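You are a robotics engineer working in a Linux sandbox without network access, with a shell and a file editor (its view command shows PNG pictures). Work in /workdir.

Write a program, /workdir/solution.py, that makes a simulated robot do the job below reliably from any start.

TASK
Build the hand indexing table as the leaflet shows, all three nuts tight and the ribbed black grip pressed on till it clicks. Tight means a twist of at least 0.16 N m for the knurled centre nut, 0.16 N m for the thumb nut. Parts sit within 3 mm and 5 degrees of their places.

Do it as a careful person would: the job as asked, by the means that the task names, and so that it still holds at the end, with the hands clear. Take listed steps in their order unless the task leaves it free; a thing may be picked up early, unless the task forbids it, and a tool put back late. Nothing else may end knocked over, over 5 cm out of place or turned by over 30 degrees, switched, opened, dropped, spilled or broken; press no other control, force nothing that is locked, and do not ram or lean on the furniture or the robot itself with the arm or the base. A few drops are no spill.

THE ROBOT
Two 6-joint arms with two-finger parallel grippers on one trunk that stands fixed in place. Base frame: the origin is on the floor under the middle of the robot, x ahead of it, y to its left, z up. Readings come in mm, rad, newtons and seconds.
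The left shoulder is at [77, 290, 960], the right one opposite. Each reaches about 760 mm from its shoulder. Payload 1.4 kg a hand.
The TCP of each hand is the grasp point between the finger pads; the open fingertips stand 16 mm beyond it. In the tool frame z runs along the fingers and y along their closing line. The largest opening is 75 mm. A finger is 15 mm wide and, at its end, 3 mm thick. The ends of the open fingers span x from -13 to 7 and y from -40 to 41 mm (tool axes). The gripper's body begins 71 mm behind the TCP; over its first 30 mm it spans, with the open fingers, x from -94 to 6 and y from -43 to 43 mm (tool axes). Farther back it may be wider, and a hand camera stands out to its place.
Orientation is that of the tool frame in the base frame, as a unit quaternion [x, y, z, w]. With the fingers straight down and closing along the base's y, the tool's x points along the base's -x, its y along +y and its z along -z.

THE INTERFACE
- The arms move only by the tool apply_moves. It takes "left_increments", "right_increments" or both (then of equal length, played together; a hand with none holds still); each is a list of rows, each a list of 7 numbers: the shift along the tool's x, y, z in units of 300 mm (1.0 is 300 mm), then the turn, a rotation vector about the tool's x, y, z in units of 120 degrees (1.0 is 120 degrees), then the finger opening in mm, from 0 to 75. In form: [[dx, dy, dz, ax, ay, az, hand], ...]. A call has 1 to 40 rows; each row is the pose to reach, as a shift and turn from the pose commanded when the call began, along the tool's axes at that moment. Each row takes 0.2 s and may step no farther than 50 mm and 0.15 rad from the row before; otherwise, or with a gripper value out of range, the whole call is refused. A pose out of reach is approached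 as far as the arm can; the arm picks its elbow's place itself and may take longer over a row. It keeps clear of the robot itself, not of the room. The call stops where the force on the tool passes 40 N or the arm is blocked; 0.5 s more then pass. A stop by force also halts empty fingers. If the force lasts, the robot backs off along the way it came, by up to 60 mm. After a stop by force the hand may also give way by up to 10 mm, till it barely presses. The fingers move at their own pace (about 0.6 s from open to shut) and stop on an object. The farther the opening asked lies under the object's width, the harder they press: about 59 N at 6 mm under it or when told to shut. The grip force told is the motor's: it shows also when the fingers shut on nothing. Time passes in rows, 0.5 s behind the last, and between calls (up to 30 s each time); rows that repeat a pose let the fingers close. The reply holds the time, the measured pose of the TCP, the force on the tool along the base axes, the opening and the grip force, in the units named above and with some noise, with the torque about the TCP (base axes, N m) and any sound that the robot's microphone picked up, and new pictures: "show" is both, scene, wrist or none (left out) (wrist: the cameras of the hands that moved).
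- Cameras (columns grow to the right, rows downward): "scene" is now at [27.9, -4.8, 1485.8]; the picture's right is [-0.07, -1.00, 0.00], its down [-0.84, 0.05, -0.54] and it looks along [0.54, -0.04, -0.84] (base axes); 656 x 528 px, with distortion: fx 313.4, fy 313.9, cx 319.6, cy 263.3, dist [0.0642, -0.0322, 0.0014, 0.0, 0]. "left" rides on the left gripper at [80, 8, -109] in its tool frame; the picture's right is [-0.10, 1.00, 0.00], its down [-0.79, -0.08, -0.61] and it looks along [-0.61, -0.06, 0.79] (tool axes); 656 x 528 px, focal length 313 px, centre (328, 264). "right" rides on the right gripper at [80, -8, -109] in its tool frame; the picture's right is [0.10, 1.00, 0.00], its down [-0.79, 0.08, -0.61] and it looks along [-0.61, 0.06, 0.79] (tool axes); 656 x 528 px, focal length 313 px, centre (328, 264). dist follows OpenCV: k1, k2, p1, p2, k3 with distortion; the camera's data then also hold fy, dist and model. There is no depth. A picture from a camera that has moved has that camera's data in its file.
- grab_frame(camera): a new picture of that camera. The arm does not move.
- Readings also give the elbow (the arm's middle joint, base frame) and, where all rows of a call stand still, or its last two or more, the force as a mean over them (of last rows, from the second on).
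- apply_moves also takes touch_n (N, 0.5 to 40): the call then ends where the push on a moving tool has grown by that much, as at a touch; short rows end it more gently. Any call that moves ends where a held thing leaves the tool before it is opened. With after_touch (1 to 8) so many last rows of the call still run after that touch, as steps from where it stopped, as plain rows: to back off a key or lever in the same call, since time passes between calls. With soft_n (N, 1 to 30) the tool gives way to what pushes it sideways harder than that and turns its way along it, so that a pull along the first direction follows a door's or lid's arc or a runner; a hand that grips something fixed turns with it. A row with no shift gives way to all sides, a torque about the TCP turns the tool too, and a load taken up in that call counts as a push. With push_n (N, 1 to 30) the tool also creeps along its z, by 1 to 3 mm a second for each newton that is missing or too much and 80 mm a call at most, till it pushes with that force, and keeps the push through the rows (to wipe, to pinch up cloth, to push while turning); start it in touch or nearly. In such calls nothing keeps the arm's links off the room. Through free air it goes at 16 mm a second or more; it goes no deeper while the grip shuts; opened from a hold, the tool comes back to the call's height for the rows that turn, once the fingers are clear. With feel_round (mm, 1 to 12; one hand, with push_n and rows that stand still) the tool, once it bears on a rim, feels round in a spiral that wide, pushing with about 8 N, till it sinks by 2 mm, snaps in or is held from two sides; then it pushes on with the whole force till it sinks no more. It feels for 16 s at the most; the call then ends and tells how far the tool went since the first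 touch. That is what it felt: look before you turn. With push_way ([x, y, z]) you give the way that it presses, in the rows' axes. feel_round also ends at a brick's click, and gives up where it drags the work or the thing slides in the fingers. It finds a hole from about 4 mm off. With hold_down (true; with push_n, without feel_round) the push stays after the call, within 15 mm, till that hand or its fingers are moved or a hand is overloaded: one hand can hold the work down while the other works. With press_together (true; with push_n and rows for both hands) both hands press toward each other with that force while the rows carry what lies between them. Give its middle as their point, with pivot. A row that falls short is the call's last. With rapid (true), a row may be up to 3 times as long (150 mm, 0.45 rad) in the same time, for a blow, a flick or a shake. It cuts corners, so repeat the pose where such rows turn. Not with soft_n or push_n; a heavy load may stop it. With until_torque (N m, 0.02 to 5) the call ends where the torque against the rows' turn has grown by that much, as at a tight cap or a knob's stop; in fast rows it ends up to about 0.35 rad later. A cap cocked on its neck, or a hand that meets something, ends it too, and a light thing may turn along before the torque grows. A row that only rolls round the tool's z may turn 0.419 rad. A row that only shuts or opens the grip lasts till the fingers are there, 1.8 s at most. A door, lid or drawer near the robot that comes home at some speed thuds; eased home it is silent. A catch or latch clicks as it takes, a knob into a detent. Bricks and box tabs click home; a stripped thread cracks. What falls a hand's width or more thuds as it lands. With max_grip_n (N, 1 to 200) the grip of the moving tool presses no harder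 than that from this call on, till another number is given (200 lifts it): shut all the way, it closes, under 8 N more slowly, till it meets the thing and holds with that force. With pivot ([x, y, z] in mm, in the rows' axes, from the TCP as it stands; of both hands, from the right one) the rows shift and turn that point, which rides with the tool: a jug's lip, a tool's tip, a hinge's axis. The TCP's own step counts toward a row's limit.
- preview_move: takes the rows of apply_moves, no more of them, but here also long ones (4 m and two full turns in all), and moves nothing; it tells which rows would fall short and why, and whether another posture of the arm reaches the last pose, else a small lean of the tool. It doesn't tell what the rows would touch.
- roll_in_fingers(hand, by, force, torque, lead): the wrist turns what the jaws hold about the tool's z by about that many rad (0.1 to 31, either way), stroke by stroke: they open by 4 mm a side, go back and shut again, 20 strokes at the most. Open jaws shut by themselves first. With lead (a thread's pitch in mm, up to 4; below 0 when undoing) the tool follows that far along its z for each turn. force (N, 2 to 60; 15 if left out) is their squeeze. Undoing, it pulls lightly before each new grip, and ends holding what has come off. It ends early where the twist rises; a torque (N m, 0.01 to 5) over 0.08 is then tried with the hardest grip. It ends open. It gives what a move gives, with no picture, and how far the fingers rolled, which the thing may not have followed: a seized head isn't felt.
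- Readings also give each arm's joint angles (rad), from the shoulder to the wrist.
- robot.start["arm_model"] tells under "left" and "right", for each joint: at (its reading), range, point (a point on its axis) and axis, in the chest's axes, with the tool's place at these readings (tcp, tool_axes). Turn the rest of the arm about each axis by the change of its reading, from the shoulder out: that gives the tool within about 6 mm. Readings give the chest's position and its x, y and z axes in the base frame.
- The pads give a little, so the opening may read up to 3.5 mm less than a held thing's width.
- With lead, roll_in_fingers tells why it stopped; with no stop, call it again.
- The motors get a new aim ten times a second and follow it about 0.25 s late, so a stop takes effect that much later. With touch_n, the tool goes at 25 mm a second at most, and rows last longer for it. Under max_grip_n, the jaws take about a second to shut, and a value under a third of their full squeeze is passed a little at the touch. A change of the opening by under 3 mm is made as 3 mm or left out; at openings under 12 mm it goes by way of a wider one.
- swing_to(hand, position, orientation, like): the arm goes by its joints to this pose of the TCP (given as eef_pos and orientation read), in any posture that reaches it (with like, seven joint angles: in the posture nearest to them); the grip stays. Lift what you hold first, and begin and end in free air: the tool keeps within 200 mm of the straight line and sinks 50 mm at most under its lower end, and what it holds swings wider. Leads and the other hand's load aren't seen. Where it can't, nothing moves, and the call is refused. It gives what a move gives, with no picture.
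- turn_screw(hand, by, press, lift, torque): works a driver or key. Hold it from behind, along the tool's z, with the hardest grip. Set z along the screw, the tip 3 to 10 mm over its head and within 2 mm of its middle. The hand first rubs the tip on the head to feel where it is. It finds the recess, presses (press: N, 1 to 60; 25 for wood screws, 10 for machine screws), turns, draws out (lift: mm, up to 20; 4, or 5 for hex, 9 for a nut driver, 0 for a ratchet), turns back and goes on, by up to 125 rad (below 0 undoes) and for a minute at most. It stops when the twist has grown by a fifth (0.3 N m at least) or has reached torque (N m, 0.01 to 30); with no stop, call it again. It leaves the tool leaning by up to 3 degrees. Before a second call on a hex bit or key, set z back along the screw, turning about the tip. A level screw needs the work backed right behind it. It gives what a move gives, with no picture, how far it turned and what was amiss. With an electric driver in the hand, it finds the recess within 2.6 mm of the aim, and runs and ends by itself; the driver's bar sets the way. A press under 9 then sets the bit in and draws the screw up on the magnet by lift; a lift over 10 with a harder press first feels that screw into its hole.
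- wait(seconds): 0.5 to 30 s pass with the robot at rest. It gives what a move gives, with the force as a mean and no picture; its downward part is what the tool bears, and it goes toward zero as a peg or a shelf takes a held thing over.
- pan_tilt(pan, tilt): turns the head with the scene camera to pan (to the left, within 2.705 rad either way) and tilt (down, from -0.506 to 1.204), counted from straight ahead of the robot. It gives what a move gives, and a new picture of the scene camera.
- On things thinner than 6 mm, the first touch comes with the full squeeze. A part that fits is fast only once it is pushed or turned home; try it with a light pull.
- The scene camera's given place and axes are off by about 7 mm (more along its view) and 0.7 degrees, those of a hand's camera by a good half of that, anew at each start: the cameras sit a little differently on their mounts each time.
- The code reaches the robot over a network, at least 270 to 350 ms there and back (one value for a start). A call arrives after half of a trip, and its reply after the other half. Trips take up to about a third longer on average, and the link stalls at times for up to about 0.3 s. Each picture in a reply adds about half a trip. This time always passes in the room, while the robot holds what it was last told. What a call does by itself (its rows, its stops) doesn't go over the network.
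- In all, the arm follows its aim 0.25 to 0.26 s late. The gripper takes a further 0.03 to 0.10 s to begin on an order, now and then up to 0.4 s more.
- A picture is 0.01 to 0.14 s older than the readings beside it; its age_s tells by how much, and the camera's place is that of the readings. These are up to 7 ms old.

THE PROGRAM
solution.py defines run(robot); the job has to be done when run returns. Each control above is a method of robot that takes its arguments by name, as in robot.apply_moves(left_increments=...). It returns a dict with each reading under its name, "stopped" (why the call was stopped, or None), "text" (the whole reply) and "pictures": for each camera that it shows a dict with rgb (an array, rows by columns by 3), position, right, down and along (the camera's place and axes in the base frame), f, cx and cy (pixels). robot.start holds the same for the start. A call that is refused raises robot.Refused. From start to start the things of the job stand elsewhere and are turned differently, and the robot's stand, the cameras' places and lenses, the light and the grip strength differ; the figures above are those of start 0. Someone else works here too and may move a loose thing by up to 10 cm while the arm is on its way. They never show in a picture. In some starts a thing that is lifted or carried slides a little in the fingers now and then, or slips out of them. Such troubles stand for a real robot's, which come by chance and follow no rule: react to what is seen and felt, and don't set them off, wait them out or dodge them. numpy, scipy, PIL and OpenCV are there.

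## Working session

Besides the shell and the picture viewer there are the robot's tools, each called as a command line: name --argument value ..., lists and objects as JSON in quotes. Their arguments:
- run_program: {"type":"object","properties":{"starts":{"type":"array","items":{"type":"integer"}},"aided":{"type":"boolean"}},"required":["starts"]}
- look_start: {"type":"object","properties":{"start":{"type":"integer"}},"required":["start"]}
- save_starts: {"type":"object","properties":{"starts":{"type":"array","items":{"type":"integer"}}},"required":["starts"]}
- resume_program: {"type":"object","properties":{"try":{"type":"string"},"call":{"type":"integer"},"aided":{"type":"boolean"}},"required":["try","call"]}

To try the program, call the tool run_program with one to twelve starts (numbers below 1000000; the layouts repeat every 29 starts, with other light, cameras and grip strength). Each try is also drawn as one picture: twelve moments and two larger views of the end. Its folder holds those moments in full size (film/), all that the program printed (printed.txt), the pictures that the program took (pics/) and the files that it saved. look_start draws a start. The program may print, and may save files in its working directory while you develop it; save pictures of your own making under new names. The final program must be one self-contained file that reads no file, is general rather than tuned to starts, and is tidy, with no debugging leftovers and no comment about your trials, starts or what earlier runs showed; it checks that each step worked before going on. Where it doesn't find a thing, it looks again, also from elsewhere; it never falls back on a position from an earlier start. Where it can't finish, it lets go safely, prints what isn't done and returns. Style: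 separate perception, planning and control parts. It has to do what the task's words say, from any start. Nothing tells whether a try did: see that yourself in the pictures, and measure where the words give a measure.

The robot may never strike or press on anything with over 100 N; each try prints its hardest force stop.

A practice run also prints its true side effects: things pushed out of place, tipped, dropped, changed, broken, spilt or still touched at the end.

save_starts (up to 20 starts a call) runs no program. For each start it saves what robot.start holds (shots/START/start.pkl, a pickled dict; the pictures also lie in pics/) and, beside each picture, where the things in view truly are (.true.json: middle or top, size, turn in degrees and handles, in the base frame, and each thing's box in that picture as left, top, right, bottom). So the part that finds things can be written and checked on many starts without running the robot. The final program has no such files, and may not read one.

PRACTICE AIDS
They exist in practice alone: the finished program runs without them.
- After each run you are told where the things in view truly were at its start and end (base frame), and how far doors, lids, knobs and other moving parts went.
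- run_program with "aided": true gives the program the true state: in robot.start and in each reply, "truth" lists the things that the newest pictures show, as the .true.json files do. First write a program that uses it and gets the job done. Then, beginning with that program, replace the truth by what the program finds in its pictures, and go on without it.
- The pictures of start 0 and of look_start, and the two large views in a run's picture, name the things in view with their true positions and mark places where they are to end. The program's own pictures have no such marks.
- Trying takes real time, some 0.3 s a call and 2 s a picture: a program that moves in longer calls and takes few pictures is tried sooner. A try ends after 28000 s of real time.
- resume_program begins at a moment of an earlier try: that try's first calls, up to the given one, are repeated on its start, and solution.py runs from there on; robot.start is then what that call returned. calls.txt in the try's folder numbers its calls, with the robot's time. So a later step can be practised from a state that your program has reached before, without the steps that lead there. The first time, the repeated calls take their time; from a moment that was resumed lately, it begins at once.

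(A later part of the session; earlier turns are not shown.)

```bash
cd /workdir; cat src/e_arm_model.py src/f_world.py
```

```text
# ======================================================================================
# Perception II: where a hand truly is, given its joints. Pictures of known things
# correct the joints' readings, their sag, the shoulder's place and the camera's mount.
# ======================================================================================

class Chain:
    """An arm's kinematics: a turning foot, three parallel joints and a two-joint wrist."""

    def __init__(self, model, chest):
        active = np.any(model["axis"], axis=1)
        self.at, self.limits = np.array(model["at"])[active], np.array(model["range"])[active]
        self.points = carry(chest, np.array(model["point"])[active])
        self.axes = unit(np.array(model["axis"])[active] @ chest[:3, :3].T)
        self.tool = chest @ pose(model["tcp"], Rotation.from_matrix(np.transpose(model["tool_axes"])).as_matrix())
        self.wrist = self.points[5] + self.axes[5] * (self.axes[5] @ (self.points[4] - self.points[5]))
        self.crook = angle_about(self.axes[1], *np.diff(self.points[1:4], axis=0))

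    def links(self, q):
        T, links = np.eye(4), []
        for k in range(6):
            T = T @ spin(self.axes[k], q[..., k] - self.at[k], self.points[k])
            links.append(T)
        return links

    def forward(self, q):
        return self.links(q)[-1] @ self.tool

    def inverse(self, T):
        """The joints for tool poses; NaN where the arm is too short."""
        (foot, shoulder, elbow, pitch), (up, n, _, _, yaw, roll) = self.points[:4], self.axes
        motion = T @ inv(self.tool)
        first = angle_about(up, self.wrist - foot, (motion @ np.r_[self.wrist, 1])[..., :3] - foot)
        motion = spin(up, -first, foot) @ motion
        R, wrist = motion[..., :3, :3], (motion @ np.r_[self.wrist, 1])[..., :3]
        new_roll = R @ roll
        new_yaw = unit(np.cross(n, new_roll)) * np.sign(yaw @ np.cross(n, roll))
        total = angle_about(n, yaw, new_yaw)
        bend = rot(np.multiply.outer(total, n))
        fifth = angle_about(new_yaw, bend @ roll, new_roll)
        sixth = angle_about(new_roll, new_yaw, R @ yaw)
        reach = wrist - bend @ (self.wrist - pitch) - shoulder
        upper, fore = elbow - shoulder, pitch - elbow
        cosine = ((reach ** 2).sum(-1) - upper @ upper - fore @ fore) / (2 * np.sqrt((upper @ upper) * (fore @ fore)))
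        third = np.arccos(np.clip(cosine, -1, 1)) - self.crook
        second = angle_about(n, upper + rot(np.multiply.outer(third, n)) @ fore, reach)
        q = self.at + np.stack([first, second, third, total - second - third, fifth, sixth], -1)
        middle = self.limits.mean(1)
        return np.where(np.abs(cosine)[..., None] < 1, middle + wrap(q - middle), np.nan)

    def slack(self, q):
        """How far the tightest joint is from its limit, or the elbow from straight; negative out of reach."""
        limit = np.minimum(q - self.limits[:, 0], self.limits[:, 1] - q).min(-1)
        stretch = 3.4 * (1 - np.cos((q[..., 2] - self.at[2] + self.crook) / 2))
        return np.nan_to_num(np.minimum(limit, stretch), nan=-1)

    def torques(self, q, point, force, moment=(0, 0, 0)):
        """The joint torques in N m that go with a force at a point of the tool and a moment."""
        links = self.links(q)
        at = (links[5] @ self.tool @ np.r_[point, 1])[..., :3]
        return np.stack([((np.cross(at - (link @ np.r_[pivot, 1])[..., :3], force) / 1000 + moment)
                          * (link[..., :3, :3] @ axis)).sum(-1)
                         for link, pivot, axis in zip(links, self.points, self.axes)], -1)

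    def wrist_load(self, q):
        """The torque that the hand's weight puts on the two wrist joints."""
        return self.torques(q, [-44, 0, -90], -Z) * [0, 0, 0, 11, 7, 0]


class Calibration:
    """A Kalman filter over one arm's errors; drift takes up what the others don't explain."""

    MOUNT, OFFSET, SAG, FOOT, DRIFT = (slice(k, k + 6) for k in range(0, 30, 6))

    def __init__(self, chain, mount):
        self.chain, self.nominal_mount = chain, mount
        self.x, self.sigma = np.zeros(30), np.zeros(30)
        self.x[self.SAG] = np.array([0, 0, 0, 0.4, 0.9, 0]) * DEG
        self.sigma[self.MOUNT] = np.r_[3, 3, 4, np.full(3, 0.3 * DEG)]
        self.sigma[self.OFFSET] = np.array([1.5, 1, 1, 3, 3, 3]) * DEG
        self.sigma[self.SAG] = np.array([0, 0, 0, 0.25, 0.5, 0]) * DEG
        self.sigma[self.FOOT] = np.r_[20, 20, 6, np.array([1, 1, 2]) * DEG]
        self.sigma[self.DRIFT] = np.r_[0.9, 0.9, 0.6, np.full(3, 0.12 * DEG)]
        self.P, self.last = np.diag(self.sigma ** 2), chain.at

    def frame(self, x):
        foot = self.chain.points[0]
        return pose(foot + x[self.DRIFT][:3]) @ from_twist(x[self.FOOT]) @ pose(-foot)

    def joint_errors(self, q, x):
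        return x[self.OFFSET] + x[self.SAG] * self.chain.wrist_load(q)

    def tool(self, q, x=None):
        """The tool's true pose in the room at these joint readings."""
        x = self.x if x is None else x
        return self.frame(x) @ self.chain.forward(q + self.joint_errors(q, x)) @ pose(R=rot(x[self.DRIFT][3:]))

    def joints(self, T):
        """The joint readings at which the tool truly has these poses."""
        q = self.chain.inverse(inv(self.frame(self.x)) @ T @ pose(R=rot(-self.x[self.DRIFT][3:])))
        return q - self.joint_errors(np.nan_to_num(q) - self.x[self.OFFSET], self.x)

    def mount(self, x=None):
        return self.nominal_mount @ from_twist((self.x if x is None else x)[self.MOUNT])

    def camera(self, q, x=None):
        return self.tool(q, x) @ self.mount(x)

    def moved_to(self, q):
        keep = np.ones(30)
        keep[self.DRIFT] = 0.8 * np.exp(-np.abs(q - self.last).max() / (30 * DEG))
        self.x *= keep
        self.P = self.P * np.outer(keep, keep) + np.diag((1 - keep ** 2) * self.sigma ** 2)
        self.last = q

    def expect(self, seen, noise):
        """The pose seen(x) that a body should have before the camera, its covariance and gradient."""
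        T, H = seen(self.x), np.zeros((6, 30))
        for k in np.flatnonzero(self.sigma):
            step = 1e-3 * self.sigma[k]
            H[:, k] = to_twist(inv(T) @ seen(self.x + step * np.eye(30)[k])) / step
        return T, H @ self.P @ H.T + noise, H

    def learn(self, expected, fit):
        T, cov, H = expected
        gain, surprise = self.P @ H.T @ np.linalg.inv(cov), to_twist(inv(T) @ fit.T)
        self.x = self.x + gain @ surprise
        if np.linalg.norm(surprise[:3]) < 12:  # a larger step is too far from linear to gain certainty from
            self.P = self.P - gain @ (cov - fit.cov) @ gain.T


# ======================================================================================
# Perception III: what lies where on the bench, kept up to date from all three cameras
# ======================================================================================

Match = namedtuple("Match", "quality rest expected fit")
WORK_AREA = np.array([170, -560]), np.array([850, 620])


def spread(R, shift, turn):
    """The covariance of a body's twist, from deviations along and about its parent's axes."""
    both = np.kron(np.eye(2), R)
    return both.T @ np.diag(np.r_[np.broadcast_to(shift, 3), np.broadcast_to(turn, 3) * DEG] ** 2) @ both


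def model_noise(T, share):
    """What a small error in a body's size does to its pose before the camera."""
    toward = np.r_[inv(T)[:3, 3] * share, 0, 0, 0]
    return np.outer(toward, toward) + spread(np.eye(3), 0.1, 0.08)


def depth_off(T, goal, way, eye):
    """How far a body seen at T is short of goal, given that it is on the way there and that its distance from the
    eye is uncertain."""
    off, ray = (goal - T)[:3, 3], unit(T[:3, 3] - eye)
    across = ray - way * (ray @ way)
    return (off - ray * np.clip(off @ across / (across @ across + 0.03), -7, 7)) @ way


def nearest(poses, T):
    """Of several poses the one that is turned least from T."""
    return poses[np.einsum("nij,ij->n", poses[:, :3, :3], T[:3, :3]).argmax()]


def level(T, rest):
    """The pose nearest to T in which a body lies as in rest."""
    return pose([*T[:2, 3], rest[2, 3]], rot(Z * heading(T @ inv(rest))) @ rest[:3, :3])


@dataclass(eq=False)
class Part:
    kind: Kind
    T: np.ndarray = None  # None while it is in a hand or its place isn't known
    rest: Rest = None  # None unless it lies on the bench
    in_holder: bool = False
    checked: bool = False  # whether a hand's camera has seen it where it is
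    sought: bool = False  # whether it has been looked for before the building began
    handled: bool = False  # whether it may have fallen over
    last: np.ndarray = None  # where it was before it was lost
    seat: np.ndarray = None  # the pose on the table that it has been brought to
    fitted: bool = False
    dragged: float = 0.0  # mm in all
    mishaps: Counter = field(default_factory=Counter)  # costs for the arms and grasps that didn't work with it

    def lose(self, last):
        self.T, self.last, self.seat, self.checked, self.fitted = None, last, None, False, False
        self.rest = (self.kind.holder if self.in_holder else self.kind).rests[0]

    @property
    def shape(self):
        return self.kind.nested if self.in_holder else self.kind.shape

    @property
    def middle(self):
        return carry(self.T, self.kind.shape.middle)

    @property
    def loose(self):
        return self.T is not None and self.seat is None

    @property
    def overturned(self):
        return self.rest in self.kind.rests[1:]

    def holds(self):
        """The grasps that suit how it lies, and the turns of the part after which they suit as well."""
        return (self.rest.grasps, self.rest.same) if self.overturned else (self.kind.grasps, self.kind.same)


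class World:
    def __init__(self):
        self.base = self.leaflet = None
        self.parts = [Part(kind, in_holder=bool(kind.holder)) for kind in STEPS for _ in kind.seats] + [Part(GEAR)]
        for part in self.parts:
            part.lose(None)

    def bodies(self, but=None):
        """All known bodies in the room; of the part left out, its holder stays."""
        known = [(BASE, self.base), (LEAFLET, self.leaflet)]
        known += [(part.shape, part.T) for part in self.parts if part is not but]
        if but is not None and but.in_holder:
            known.append((but.kind.holder.shape, but.T))
        return [(shape, T) for shape, T in known if T is not None]

    def lift(self, part):
        """Notes that a part has been taken up."""
        if part.in_holder:
            self.parts.append(Part(part.kind.holder, part.T, part.rest, checked=True))
        part.T, part.in_holder, part.handled = None, False, True

    def open_seats(self, part):
        """The places on the table that are still to be filled by a part of this kind."""
        taken = [other.seat[:3, 3] for other in self.parts if other.kind is part.kind and other is not part
                 and other.seat is not None]
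        seats = [self.base @ seat for seat in part.kind.seats]
        return [seat for seat in seats if all(np.linalg.norm(seat[:3, 3] - place) > 5 for place in taken)]

    def needed(self, kinds):
        """The bodies that parts of some kinds make up on their way to their seats."""
        return [(kind.shape, shifted(self.base @ seat, -kind.way * short))
                for kind in kinds for seat in kind.seats for short in (0, kind.entry + 6)]

    def foreseen(self, kind):
        """The world as it will be when it is a kind's turn."""
        later = copy(self)
        later.parts = [copy(part) if part.kind in STEPS[:STEPS.index(kind)] else part for part in self.parts]
        for part in [part for part in later.parts if part not in self.parts and part.seat is None]:
            later.lift(part)
            part.T = part.seat = later.open_seats(part)[0]
        return later

    def find_fixtures(self, view, hands):
        """Finds the base and the leaflet in a picture of the whole bench."""
        camera, on_bench = inv(view.T), pose(BENCH * Z)
        hidden = view.cover([(shape, camera @ T) for shape, T in hands])
        found = search(view, BASE, on_bench, (-0.4, 0.4), *WORK_AREA, hidden, 1)
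        if not found or found[0][0] < 0.55:
            return False
        fit = locate(view, BASE, camera @ found[0][1], spread(np.eye(3), [8, 8, 0.1], [0.1, 0.1, 5]), reach=4)
        base = level(view.T @ fit.T, on_bench)
        found = search(view, LEAFLET_FOOT, on_bench, (-0.4, 0.4), base[:2, 3] + [60, -350], base[:2, 3] + [450, 350],
                       hidden | view.cover([(BASE, fit.T)]), 1)
        if not found or fit.support < 0.25:
            return False
        cov = spread(np.eye(3), [8, 15, 0.5], [0.3, 0.3, 3])
        fit = max((locate(view, LEAFLET, camera @ found[0][1] @ pose(y * Y), cov, reach=6)
                   for y in range(-175, 176, 25)), key=lambda fit: fit.support)
        self.base, self.leaflet = base, level(view.T @ fit.T, on_bench)
        return fit.support > 0.57

    def sightings(self, part, view, hands, count):
        """The places in a picture of the whole bench where a part may lie, the likeliest first."""
        hidden = view.cover([(shape, inv(view.T) @ T) for shape, T in self.bodies() + hands], 1)
        yaws = (-0.9, 0.9) if part.in_holder else part.rest.yaws
        return search(view, part.shape, part.rest.T, yaws, *WORK_AREA, hidden, count)

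    def survey(self, view, hands):
        """Looks over the whole bench for the table's parts, largest first, and then for other things."""
        for part in sorted(self.parts, key=lambda p: -np.prod(np.ptp(p.kind.shape.corners, axis=0)) * bool(p.kind.seats)):
            if part.T is None:
                part.T = next((T for score, T in self.sightings(part, view, hands, 1) if score > 0.4), None)


class Eye:
    """One picture from a hand's camera, and what it tells about the arm and the things in it."""

    def __init__(self, arm, view, world):
        self.arm, self.model, self.view, self.world, self.q = arm, arm.model, view, world, arm.q
        self.model.moved_to(self.q)

    @property
    def camera(self):
        self.view.T = self.model.camera(self.q)
        return self.view.T

    def hand(self):
        tool = inv(self.model.mount())
        return [(finger_shape(round(self.arm.width)), tool), (PALM, tool)]

    def others(self, part=None, load=True):
        """All that may hide a part, or the base when there is none, in the camera's frame."""
        camera, arm = inv(self.camera), self.arm
        bodies = [(shape, camera @ T) for shape, T in self.world.bodies(part) if part or shape is not BASE]
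        if arm.load and load:
            bodies.append((arm.load.part.kind.shape, inv(self.model.mount()) @ arm.load.T))
        return self.hand() + bodies

    def see_hand(self):
        """Corrects the camera's mount by the hand's own edges."""
        marks = hand_marks(round(self.arm.width))
        expected = self.model.expect(lambda x: inv(self.model.mount(x)), spread(np.eye(3), [0.4, 0.4, 0.7], 0.15))
        T, cov, _ = expected
        starts = [None] + [slide(self.view, marks, shifted(T, Z * z), cov, (), 24) for z in (-8, -4, 0, 4, 8)]
        fit = max((fit_edges(self.view, marks, T, cov, start=start) for start in starts), key=lambda fit: fit.support)
        if fit.support > 0.35:
            self.model.learn(expected, fit)
        return fit.support > 0.35

    def expect(self, T, shift=0, turn=0, share=0.001):
        noise = model_noise(inv(self.camera) @ T, share) + spread(T[:3, :3], shift, turn)
        return self.model.expect(lambda x: inv(self.model.camera(self.q, x)) @ T, noise)

    def see_base(self):
        """Corrects the arm's model by the base; tells whether it was seen well."""
        base, others = self.world.base, self.others()
        expected = self.expect(base)
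        T, cov, _ = expected
        fits = [locate(self.view, BASE, T, cov, others)]
        if np.trace(cov[:3, :3]) > 4 ** 2:
            found = search(self.view, BASE, pose(BENCH * Z), heading(base) + np.array([-0.15, 0.15]),
                           base[:2, 3] - 90, base[:2, 3] + 70, self.view.cover(self.hand()), 1)
            fits += [fit_edges(self.view, BASE, T, cov, self.hand(), (20, 12, 6, 3.5, 2.5), inv(self.camera) @ rough)
                     for _, rough in found]
        fit = max(fits, key=lambda fit: fit.support)
        if fit.support > 0.35 and fit.count > 120:
            self.model.learn(expected, fit)
            return True
        return False

    def match(self, part, rest, radius):
        """The best Match for a part that lies in a given way within a radius of where it was."""
        others = [body for body in self.others(part) if not (part.in_holder and body[0] is part.kind.holder.shape)]
        hidden, centre, best = self.view.cover(others), part.middle[:2], Match(0, rest, None, None)
        yaws = heading(part.T) + np.array([-0.7, 0.7]) if part.in_holder else rest.yaws
        found = search(self.view, part.shape, rest.T, yaws, centre - radius, centre + radius, hidden, 2)
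        for rough in [level(part.T, rest.T)] * (rest is part.rest) + [T for score, T in found if score > 0.35]:
            for twist in part.kind.twists:
                turned = spin(Z, twist * DEG, carry(rough, part.kind.shape.middle)) @ rough
                expected = self.expect(turned, [5, 5, 0.2], [0.3, 0.3, 15], 0.006)
                fit = locate(self.view, part.shape, *expected[:2], others)
                if fit.count > 40 and fit.support > 0.25:
                    in_view = 0.3 if fit.count > 300 and fit.support > 0.4 else 0.7
                    quality = fit.support * likeness(self.view, *template(self.view, part.shape, fit.T), hidden, in_view)
                    best = max(best, Match(quality, rest, expected, fit), key=lambda match: match.quality)
        return best

    def see_part(self, part, radius):
        """Finds a loose part within a radius of where it was; tells whether it did. Of the ways in which it may lie,
        that one counts which explains most edges."""
        if part.rest is None:
            seen = self.see_near(part, part.T)
            part.T = part.T if seen is None else seen
            return seen is not None
        rests = part.kind.rests if part.handled and not part.in_holder else [part.rest]
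        matches = [match for match in (self.match(part, rest, radius) for rest in rests) if match.quality > 0.15]
        if not matches:
            return False
        log('   rests', [(m.rest.down.astype(int).tolist(), round(float(m.quality), 2), round(float(m.fit.support), 2), m.fit.count) for m in matches]) if len(rests) > 1 else 0
        match = max(matches, key=lambda m: m.quality * (m.fit.support - 0.25) * m.fit.count)
        self.model.learn(match.expected, match.fit)
        seen = level(self.camera @ match.fit.T, match.rest.T)
        part.T = seen if part.in_holder else nearest(seen @ match.rest.alike, part.T)
        part.rest, part.checked = match.rest, True
        return True

    def vacant(self, part):
        """Whether bare bench shows where a part should lie."""
        points, colour = template(self.view, part.shape, inv(self.camera) @ part.T)
        pixels = self.view.project(points[colour > 0])
        u, v = pixels[self.view.shows(pixels)].round().astype(int).T
        bench = self.view.colours[v, u, 0] * ~self.view.cover(self.others(part))[v, u]
        return bench.sum() > 0.6 * len(pixels)

    def see_around(self, point, but=None):
        """Checks the loose parts round a point; one that has gone from its place and isn't near it is lost."""
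        for part in self.world.parts:
            if part is but or not part.loose or np.linalg.norm(part.middle - point) > 140:
                continue
            middle = carry(inv(self.camera), part.middle)
            if middle[2] > 100 and self.view.shows(self.view.project(middle), 25) and not self.see_part(part, 15):
                if self.vacant(part) and not self.see_part(part, 120):
                    part.lose(part.T)

    def see_load(self):
        """Measures how the held part sits in the fingers; tells whether it was seen there. Its distance from the
        camera shows poorly, so half of that is taken from where it was gripped."""
        load, camera = self.arm.load, inv(self.model.mount())
        shape, others, R = load.part.kind.shape, self.others(load.part, False), load.T[:3, :3]
        firm = locate(self.view, shape, camera @ load.gripped, spread(R, [1.2, 0.5, 1.2], [0.7, 1.5, 0.7]), others)
        slid = locate(self.view, shape, camera @ load.T, spread(R, [4, 0.7, 4], [2, 8, 2]), others)
        fit = slid if slid.support > firm.support + 0.06 else firm
        if fit.support < 0.4:
            swung = max((locate(self.view, shape, camera @ T, spread(T[:3, :3], [3, 0.7, 3], [2, 6, 2]), others)
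                         for T in spin(Y, np.arange(-60, 61, 10) * DEG, 10 * Z) @ load.first),
                        key=lambda fit: fit.support * (fit.count > 40))
            if swung.count > 40 and swung.support > max(0.35, fit.support + 0.12):
                fit, load.gripped = swung, inv(camera) @ swung.T
        if fit.support < 0.22:
            return False
        ray = unit(fit.T[:3, 3])
        load.T = inv(camera) @ shifted(fit.T, 0.5 * ray * (ray @ (camera @ load.gripped - fit.T)[:3, 3]))
        if fit is slid:
            load.gripped = load.T
        return True

    def see_seated(self, part):
        """How far a part is short of its seat; None unless it is seen straight on the way there."""
        kind, others = part.kind, self.others(part)
        fits = [locate(self.view, kind.shape, *self.expect(shifted(part.seat, -kind.way * short),
                                                           0.5 + 2 * np.abs(kind.way), 0.7, 0.003)[:2], others)
                for short in np.arange(0, min(kind.entry, 30) + 1, 5)]
        best = max(fits, key=lambda fit: fit.support * (fit.count > 30))
        askew = locate(self.view, kind.shape, *self.expect(part.seat, 3, 5, 0.004)[:2], others)
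        if best.count <= 30 or best.support < max(0.22, askew.support - 0.16):
            return None
        return depth_off(self.camera @ best.T, part.seat, kind.way, self.camera[:3, 3])

    def see_near(self, part, place):
        """The pose in which a part is seen close to a given one, or None."""
        T, cov, _ = self.expect(place, 2, 3, 0.004)
        fit = locate(self.view, part.kind.shape, T, cov, self.others(part))
        return self.camera @ fit.T if fit.support > 0.22 and fit.count > 30 else None
```

```bash
cd /workdir; cat src/g_planning.py
```

```text
# ======================================================================================
# Planning: grasps that work at both ends, places to set things down, and free paths
# ======================================================================================

# A stance is a tool pose, the free way out of it, the fingers' opening there and the room they have.
Stance = namedtuple("Stance", "T back opening room", defaults=[0])
Transfer = namedtuple("Transfer", "cost part arm pick grasp place goal final", defaults=[False])  # final: to a seat
Drag = namedtuple("Drag", "cost part arm pick by leaving")
SLACK = 0.035
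JOINT_LEVERS = np.array([550, 550, 420, 260, 200, 110])  # mm that the hand may move for a rad of each joint
LIFTS = (0, 35, 70, 120, 180)
AMPLE = 6  # mm of room round the fingers
HANDY = np.array([380, 0])  # the place on the bench that both arms reach best
LEEWAY = 38  # mm that a thing which is no part of the table may be shifted
TIP_TURNS = np.array([leaning(lean) @ rot(X * side * DEG) @ rot(Z * roll * DEG)
                      for lean in range(-20, 66, 5) for side in (-25, 0, 25) for roll in range(-105, 106, 15)])


def top_of(shape, T, point):
    """The highest place of a body that the fingertips meet when they come down over a point."""
    above, back = np.r_[point[:2], BENCH + 200], inv(T)
    rays = np.array([0 * X, X, -X, Y, -Y]) * 6.5 - 190 * Z
    depth = shape.cast(carry(back, above), rays @ back[:3, :3].T)[0].min()
    return above - 190 * min(depth, 1.05) * Z


class Planner:
    """Plans for one arm among given bodies."""

    def __init__(self, arm, bodies):
        self.arm, self.model = arm, arm.model
        self.bodies = list(bodies) + [(PLATFORM, self.model.frame(self.model.x))]

    def clearance(self, T, opening, load=None, also=(), enough=15.0, skim=False):
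        """The least gap round the hand; load is a body in the tool's frame that rides along. To skim is to mind the
        bench only where it would be touched."""
        pieces = [(finger_shape(round(opening)), T, 0), (WRIST, T, 6)] + ([(load[0], T @ load[1], 0)] if load else [])
        least = enough
        for shape, place, margin in pieces:
            height = carry(place, shape.corners)[:, 2].min() - BENCH - margin
            least = least if skim and height > 1.5 else min(least, height)
            for other, where in self.bodies + list(also):
                if least > 0:
                    least = min(least, gap(shape, place, other, where, least + margin) - margin)
        return least

    def strain(self, T):
        """A cost for tool poses that grows near the joints' limits, infinite beyond them."""
        q = self.model.joints(T)
        slack = self.model.chain.slack(q)
        cost = 0.04 / np.maximum(slack, 0.01) + 0.05 * q[..., 5] ** 2 + 0.3 * (q[..., 4] - np.pi / 2) ** 2
        return np.where(slack > SLACK, cost, np.inf)

    def ranked(self, *stages):
        """The indices and costs of the moves whose tool poses are in reach at all stages."""
        cost = np.max([self.strain(tools) for tools in stages], axis=0)
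        return [(k, cost[k]) for k in np.argsort(cost) if np.isfinite(cost[k])]

    def detour(self, tools):
        """A cost for the tool poses other than that which the hand already hovers for."""
        if self.arm.over is None:
            return np.ones(len(tools))
        offsets = inv(self.arm.over) @ tools
        near = (np.linalg.norm(offsets[:, :3, 3], axis=1) < 15) & (np.trace(offsets, axis1=1, axis2=2) > 3.92)
        return 1.0 - near

    def stance(self, T, openings, margin, body=None):
        """The roomiest way for the hand in and out at a pose round a body; None where it hasn't the margin. With
        each opening goes the room that is enough for it."""
        also, best = [body] if body else [], Stance(T, None, None, margin)
        for opening, enough in openings:
            there = self.clearance(T, opening, enough=enough, skim=True) if enough > best.room else margin
            if there <= best.room or self.clearance(T, opening, also=also, enough=1) < min(margin, 0.5):
                continue
            for back in (-T[:3, 2], unit(Z - T[:3, 2]), Z):
                room = there if there > best.room and np.isfinite(self.strain(shifted(T, 70 * back))) else margin
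                for distance in (8, 18, 32, 50, 70):
                    if room > best.room:
                        room = self.clearance(shifted(T, distance * back), opening, None, also, room + 1, True)
                        room = min(room, there)
                best = Stance(T, back, opening, room) if room > best.room else best
        return best if best.opening is not None else None

    def pick_stance(self, kind, place, grasp, T):
        openings = [(min(75, grasp.width + extra), enough) for extra, enough in ((20, AMPLE), (14, 5.5), (10, 4.5))]
        stance = self.stance(T, openings, 2.0, (kind.shape, place))
        if stance and all(self.clearance(shifted(T, Z * d), grasp.width, enough=3) > 2 for d in (12, 25)):
            return stance
        return None

    def can_take(self, part, room=0):
        """Whether there is any grasp for a part as it lies that leaves the fingers some room."""
        grasps, same = part.holds()
        for grasp in sorted(grasps, key=lambda grasp: grasp.cost):
            tools = part.T @ same @ grasp.T
            for k, _ in self.ranked(tools, shifted(tools, 25 * Z)):
                stance = self.pick_stance(part.kind, part.T, grasp, tools[k])
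                if stance and stance.room > room:
                    return True
        return False

    def place_stance(self, kind, goal, grasp, T, travel, turned):
        stance = self.stance(T, [(grasp.width + 8, 1.6), (grasp.width + 5.5, 1.3)], 1.0, (kind.shape, goal))
        if (stance and all(self.clearance(shifted(T, travel * s), grasp.width, enough=2) > 1 for s in (0.3, 0.65, 1))
                and all(self.clearance(P, grasp.width + 8, enough=3) > 2 for P in turned)):
            return stance
        return None

    def transfer(self, part, place, goals, travel, turn=0.0, best=None):
        """The cheapest way to take a part at place to one of the goals, entering along -travel and then turning it
        clockwise; best is the plan to beat."""
        kind, (grasps, same), options = part.kind, part.holds(), []
        turned = goals @ spin(Z, -np.arange(15, turn + 1, 15) * DEG)[:, None] if turn else np.zeros((0, *goals.shape))
        for g, grasp in enumerate(grasps):
            own, tools = grasp.cost + part.mishaps[self.arm.side] + part.mishaps[grasp], place @ same @ grasp.T
            detours = self.detour(tools)
            for k, pick_cost in self.ranked(tools, shifted(tools, 25 * Z)) if not best or own < best.cost else ():
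                hold = same[k] @ grasp.T
                for n, cost in self.ranked(goals @ hold, shifted(goals @ hold, travel), *turned[2::3] @ hold):
                    options.append((own + pick_cost + detours[k] + cost, g, k, n))
        picks, places = {}, {}
        for cost, g, k, n in sorted(options):
            if best and cost >= best.cost:
                break
            grasp, hold = grasps[g], same[k] @ grasps[g].T
            key = (g, (goals[n] @ hold + 0.01).round(1).tobytes())
            if picks.get((g, k), True) and key not in places:
                places[key] = self.place_stance(kind, goals[n], grasp, goals[n] @ hold, travel, turned[:, n] @ hold)
            if places.get(key) and (g, k) not in picks:
                picks[g, k] = self.pick_stance(kind, place, grasp, place @ hold)
            if places.get(key) and picks[g, k]:
                cost += 0.7 * (AMPLE - picks[g, k].room)
                if not best or cost < best.cost:
                    best = Transfer(cost, part, self.arm, picks[g, k], grasp, places[key], goals[n])
        return best

    def tip(self, part, spot, best=None):
        """The cheapest way to take an overturned part and to set it down on a spot tipped by a right angle."""
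        for grasp, tipped in part.rest.tippings:
            tools, goals = part.T @ part.rest.same @ grasp.T, pose(spot * [1, 1, 0]) @ turns(Z, 10) @ tipped
            detours, own = self.detour(tools), part.mishaps[self.arm.side] + part.mishaps[grasp]
            picks = sorted((cost + detours[k], k) for k, cost in self.ranked(tools, shifted(tools, 25 * Z)))
            picks = ((cost, self.pick_stance(part.kind, part.T, grasp, tools[k])) for cost, k in picks)
            places = ((cost, self.place_stance(part.kind, goals[n], grasp, goals[n] @ grasp.T, 30 * Z, ()), goals[n])
                      for n, cost in self.ranked(goals @ grasp.T, shifted(goals @ grasp.T, 30 * Z)))
            pick = next((pick for pick in picks if pick[1] and pick[1].room > 3), None)
            place = pick and next((place for place in places if place[1]), None)
            if place and (not best or own + pick[0] + place[0] < best.cost):
                best = Transfer(own + pick[0] + place[0], part, self.arm, pick[1], grasp, *place[1:])
        return best

    def drag(self, part, point, moves, best=None):
        """The cheapest way to draw a part by one of some (cost, shift) moves, with the shut fingertips on a point."""
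        turns = rot(Z * self.azimuth(point)) @ TIP_TURNS
        tips = np.c_[-np.tanh(6 * turns[:, 2, :2]) * [6.25, 2.8], np.full(len(turns), 15.5)]
        tools = np.array([pose(point - R @ tip, R) for R, tip in zip(turns, tips)])
        own = 2 * (np.arccos(np.clip(-turns[:, 2, 2], -1, 1)) / 0.7) ** 2 + self.detour(tools)
        options = [(move_cost + own[k] + cost, k, m) for m, (move_cost, by) in enumerate(moves)
                   for k, cost in self.ranked(tools, shifted(tools, by), shifted(tools, 20 * Z))]
        stances = {}
        for cost, k, m in sorted(options):
            if best and cost >= best.cost:
                break
            if k not in stances:
                clear = self.clearance(shifted(tools[k], 2 * Z), 0, also=[(part.shape, part.T)], enough=1) > 0
                stances[k] = clear and self.stance(tools[k], [(0, 8)], 3.0)
            stance, by = stances[k], moves[m][1]
            if stance and all(self.clearance(shifted(stance.T, share * by), 0, enough=9, skim=True) > stance.room - 1
                              for share in (1, 0.5, 0.25, 0.75)):
                leaving, cost = self.stance(shifted(stance.T, by + 8 * Z), [(0, 4)], 3.0), cost + 0.6 * (8 - stance.room)
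                if leaving and (not best or cost < best.cost):
                    best = Drag(cost, part, self.arm, stance, by, leaving)
        return best

    def free(self, postures, opening, load, margin):
        """Whether the hand keeps margin(tool pose) on the joints' straight ways through some postures."""
        for q_from, q_to in zip(postures, postures[1:]):
            count = 2 + int(np.abs(q_to - q_from) @ JOINT_LEVERS / 14)
            for T in self.model.tool(np.linspace(q_from, q_to, count)[1:]):
                least = margin(T)
                if self.clearance(T, opening, load, enough=max(least, 0) + 1) <= least:
                    return False
        return True

    def raised(self, q, height):
        """The joints with the hand lifted by about height, and drawn in where reach demands it."""
        T = self.model.tool(q)
        inward = unit((self.model.chain.points[0] - T[:3, 3]) * [1, 1, 0])
        for share in (0, 0.3, 0.6, 1):
            higher = self.model.joints(shifted(T, height * (Z + share * inward)))
            if self.model.chain.slack(higher) > 0:
                return higher
        return q - np.array([0, height / 450, 0, 0, 0, 0])

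    def route(self, q_from, q_to, opening, load=None):
        """Joint waypoints of the lowest free way between two postures, or None. Away from its ends it keeps the more
        room the farther the load sticks out, since that may swing."""
        def margin(T):
            return min(wanted, *(room + growth * np.linalg.norm((T - end)[:2, 3]) for end, room in zip(ends, rooms)))

        wanted = max(12, 0.25 * np.linalg.norm(carry(load[1], load[0].corners), axis=1).max()) if load else 12
        ends = self.model.tool(np.array([q_from, q_to]))
        rooms = [self.clearance(T, opening, load, enough=wanted + 2) - 2 for T in ends]
        for growth in (0.2, 0):
            for first, second in sorted(((a, b) for a in LIFTS for b in LIFTS), key=sum):
                postures = [self.raised(q, lift) for q, lift in ((q_from, first), (q_to, second)) if lift]
                if self.free([q_from, *postures, q_to], opening, load, margin):
                    return [*postures, q_to]
            wanted = 8
        return None

    def azimuth(self, point):
        outward = point - self.model.chain.points[0]
        return np.arctan2(outward[1], outward[0])

    def outlook(self, target, distance, yaw, lean):
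        """The tool pose whose camera looks at a point; yaw and lean count from the arm's own plane."""
        R = rot(Z * self.azimuth(target)) @ leaning(lean) @ rot(-Z * yaw * DEG)
        return pose(target - R @ (self.model.mount()[:3, 3] + distance * unit(np.array([-0.3, 0, 0.95]))), R)

    def stroke(self, T, centre, opening):
        """The tool poses of a long free clockwise turn about the vertical through centre, and where T is in it."""
        tools = spin(Z, np.arange(24, -25, -1) * 7.5 * DEG, centre) @ T
        strain = np.r_[np.maximum(self.strain(tools), self.strain(shifted(tools, 10 * Z))), np.inf]
        ends = [24, 24]
        while ends[1] - ends[0] < 26 and np.isfinite(strain[24]):
            side = int(strain[ends[1] + 1] < strain[ends[0] - 1])
            k = ends[side] + 2 * side - 1
            if not np.isfinite(strain[k]):
                break
            if self.clearance(tools[k], opening) < 1:
                strain[k] = np.inf
            else:
                ends[side] = k
        return tools[ends[0]:ends[1] + 1], 24 - ends[0]


class Strategist:
    """Chooses which of some arms does a thing and how, by a detour where there is no direct way."""

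    def __init__(self, world, arms):
        self.world, self.arms = world, arms

    def planners(self, part=None):
        return [Planner(arm, self.world.bodies(part)) for arm in self.arms]

    def transfer(self, part, place, goals, travel, turn=0.0, best=None):
        for planner in self.planners(part):
            best = planner.transfer(part, place, goals, travel, turn, best)
        return best

    def to_seat(self, part, place, best=None):
        kind = part.kind
        goals = np.vstack([seat @ kind.alike for seat in self.world.open_seats(part)])
        return self.transfer(part, place, goals, -kind.way * (kind.entry + 5), 90 * bool(kind.squeeze), best)

    def spots(self, part):
        """Free places on the bench for a part, the handiest first."""
        places = self.world.base[:3, 3] + np.mgrid[-230:61:20, -300:301:20, 0:1].reshape(3, -1).T
        room = np.min([shape.distance(carry(inv(T), places + 8 * Z))
                       for shape, T in self.world.bodies(part) + self.world.needed(STEPS)], axis=0)
        room -= np.linalg.norm(part.kind.shape.corners - part.kind.shape.middle, axis=1).max()
        cost = np.linalg.norm(places[:, :2] - HANDY, axis=1) / 120 - np.minimum(room, 50) / 15
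        cost[(room < 15) | (places[:, 0] < 290)] = np.inf
        while np.isfinite(cost.min()):
            place = places[cost.argmin()]
            yield place
            cost[np.linalg.norm(places - place, axis=1) < 70] = np.inf

    def set_aside(self, part):
        """A way to bring a part to a place from which it can be fitted when its turn comes."""
        later = Strategist(self.world.foreseen(part.kind), self.arms)
        if not any(planner.can_take(part) for planner in self.planners(part)):
            return None
        rest = part.rest if part.overturned else part.kind.rests[0]
        for spot in islice(self.spots(part), 4):
            stops = [flat(*spot[:2], 0, yaw) @ rest.T for yaw in np.arange(0, rest.yaws[1] + 0.1, 0.52)]
            goals = [stop @ part.holds()[1] for stop in stops if part.overturned or later.to_seat(part, stop)]
            plan = goals and self.transfer(part, part.T, np.vstack(goals), 30 * Z)
            if plan:
                return plan
        return None

    def set_upright(self, part):
        """A way to tip an overturned part towards its usual rest, or else to bring it where that can be done."""
        best = None
        for spot in islice(self.spots(part), 4):
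            for planner in self.planners(part):
                best = planner.tip(part, spot, best)
            if best:
                return best
        return self.relocate(part) if part.rest.tippings else None

    def slides(self, part):
        """The (cost, shift) of the straight ways along which a part can slide without tipping or meeting a thing."""
        def gaps(T, bodies):
            return np.array([gap(part.shape, T, *body, 45) for body in bodies])

        def awkwardness(T):
            tight = gaps(T, needed).min()
            return (np.linalg.norm(T[:2, 3] - HANDY) / 120 + 3 * np.exp(-gaps(T, bodies) / 15).sum()
                    + 3 * np.exp(-tight / 15) + 6 * (tight < AMPLE))

        bodies, needed, moves = self.world.bodies(part), self.world.needed(STEPS), []
        turn = rot(Z * heading(part.T @ inv(part.rest.T)))
        size = np.ptp(carry(part.rest.T, part.shape.corners), axis=0)
        height = top_of(part.shape, part.T, part.middle)[2] - BENCH
        longest = 110 if part.kind.seats and not part.in_holder else LEEWAY - part.dragged
        least, now = np.minimum(gaps(part.T, bodies) - 0.5, 5), awkwardness(part.T)
        for way in turns(Z, 15)[:, :3, 0]:
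            if np.all(0.5 * height * np.abs(way[:2]) <= size[:2] / 2 - 2.9):
                for length in (length for length in (6, 13, 24, 36, 48, 62, 76, 92, 108) if length <= longest):
                    T = shifted(part.T, length * turn @ way)
                    if (gaps(T, bodies) < least).any():
                        break
                    moves.append((awkwardness(T) - now + length / 200, length * turn @ way))
        return [move for move in moves if move[0] < 0 and np.linalg.norm(move[1]) > 12]

    def drag(self, part):
        """A way to draw a part to a handier place, by its middle or, if it is long, by its leading end."""
        moves, best = self.slides(part) if part.rest is not None else [], None
        size = np.ptp(part.shape.corners, axis=0)
        end = 0.27 * size.max() * part.T[:3, size.argmax()]
        for offset in (0 * end, end, -end) if size.max() > 2 * np.median(size) else (0 * end,):
            leading = [(cost + offset.any(), by) for cost, by in moves if by @ offset >= 0]
            for planner in self.planners(part):
                best = planner.drag(part, top_of(part.shape, part.T, part.middle + offset), leading, best)
        return best

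    def relocate(self, part):
        plan = self.set_aside(part) if part.kind.seats else None
        return plan if plan and plan.pick.room > 3.5 else self.drag(part) or plan

    def fetch(self, parts):
        """The best way to bring one of some like parts to a seat, or else to a place from which that can be done."""
        best = None
        for part in parts:
            best = best if part.overturned else self.to_seat(part, part.T, best)
        if best is None:
            detours = (self.set_upright(part) if part.overturned else self.relocate(part) for part in parts)
            return next(filter(None, detours), None)
        awkward = not best.part.in_holder and (best.pick.room < 3 or best.part.mishaps.total() >= 2)
        return (awkward and self.drag(best.part)) or best._replace(final=True)

    def in_the_way(self, kind):
        """The loose things that lie where the parts of a kind have to pass."""
        return [part for part in self.world.parts if part.loose and part.kind is not kind
                and any(gap(part.shape, part.T, *body) < 4 for body in self.world.needed([kind]))]

    def hemmed_in(self, part):
        """Whether the steps before a part's own will make it hard to take."""
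        earlier = self.world.needed(STEPS[:STEPS.index(part.kind)])
        if part.in_holder or not any(gap(part.shape, part.T, *body, 150) < 150 for body in earlier):
            return False
        later = Strategist(self.world.foreseen(part.kind), self.arms)
        return not any(planner.can_take(part, 4.4) for planner in later.planners(part))

    def laying(self, arm):
        """A stance in which an arm can lay its load on the bench."""
        part, hold = arm.load.part, inv(arm.load.first)
        planner = Planner(arm, self.world.bodies(part))
        for spot in self.spots(part):
            tools = pose(spot * [1, 1, 0]) @ turns(Z, 15) @ set_down(part.kind.shape, arm.load.lay) @ hold
            for n, _ in planner.ranked(tools, shifted(tools, 30 * Z)):
                stance = planner.stance(tools[n], [(min(75, arm.load.width + 12), 4)], 1.0)
                if stance:
                    return stance
        return None

    def screwing(self, part):
        """The arm, grasp and tool poses of the best stroke for a nut on its stud."""
        best, centre = (-np.inf, None), part.seat[:3, 3]
        for planner in self.planners(part):
            for grasp in part.kind.grasps:
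                T = flat(*(centre + Z), planner.azimuth(centre)) @ grasp.T
                if (27 - 3 * grasp.cost > best[0] and np.isfinite(planner.strain(shifted(T, 50 * Z)))
                        and planner.clearance(T, grasp.width + 10) > 1):
                    tools, _ = planner.stroke(T, centre, grasp.width + 10)
                    merit = len(tools) - 3 * grasp.cost - 2 * part.mishaps[planner.arm.side]
                    if len(tools) > 5 and merit > best[0]:
                        best = merit, (planner.arm, grasp, tools)
        return best[1]

    def viewpoint(self, target, yaw=0, distance=210):
        """An arm and a free tool pose from which its camera looks at a point."""
        views = [(planner.strain(T) + (lean / 30) ** 2, planner, T) for planner in self.planners()
                 for lean in range(-10, 70, 10) for T in [planner.outlook(target, distance, yaw, lean)]]
        for cost, planner, T in sorted(views, key=lambda view: view[0]):
            if np.isfinite(cost) and planner.clearance(T, 75) > 10:
                return planner.arm, T
        return None
```

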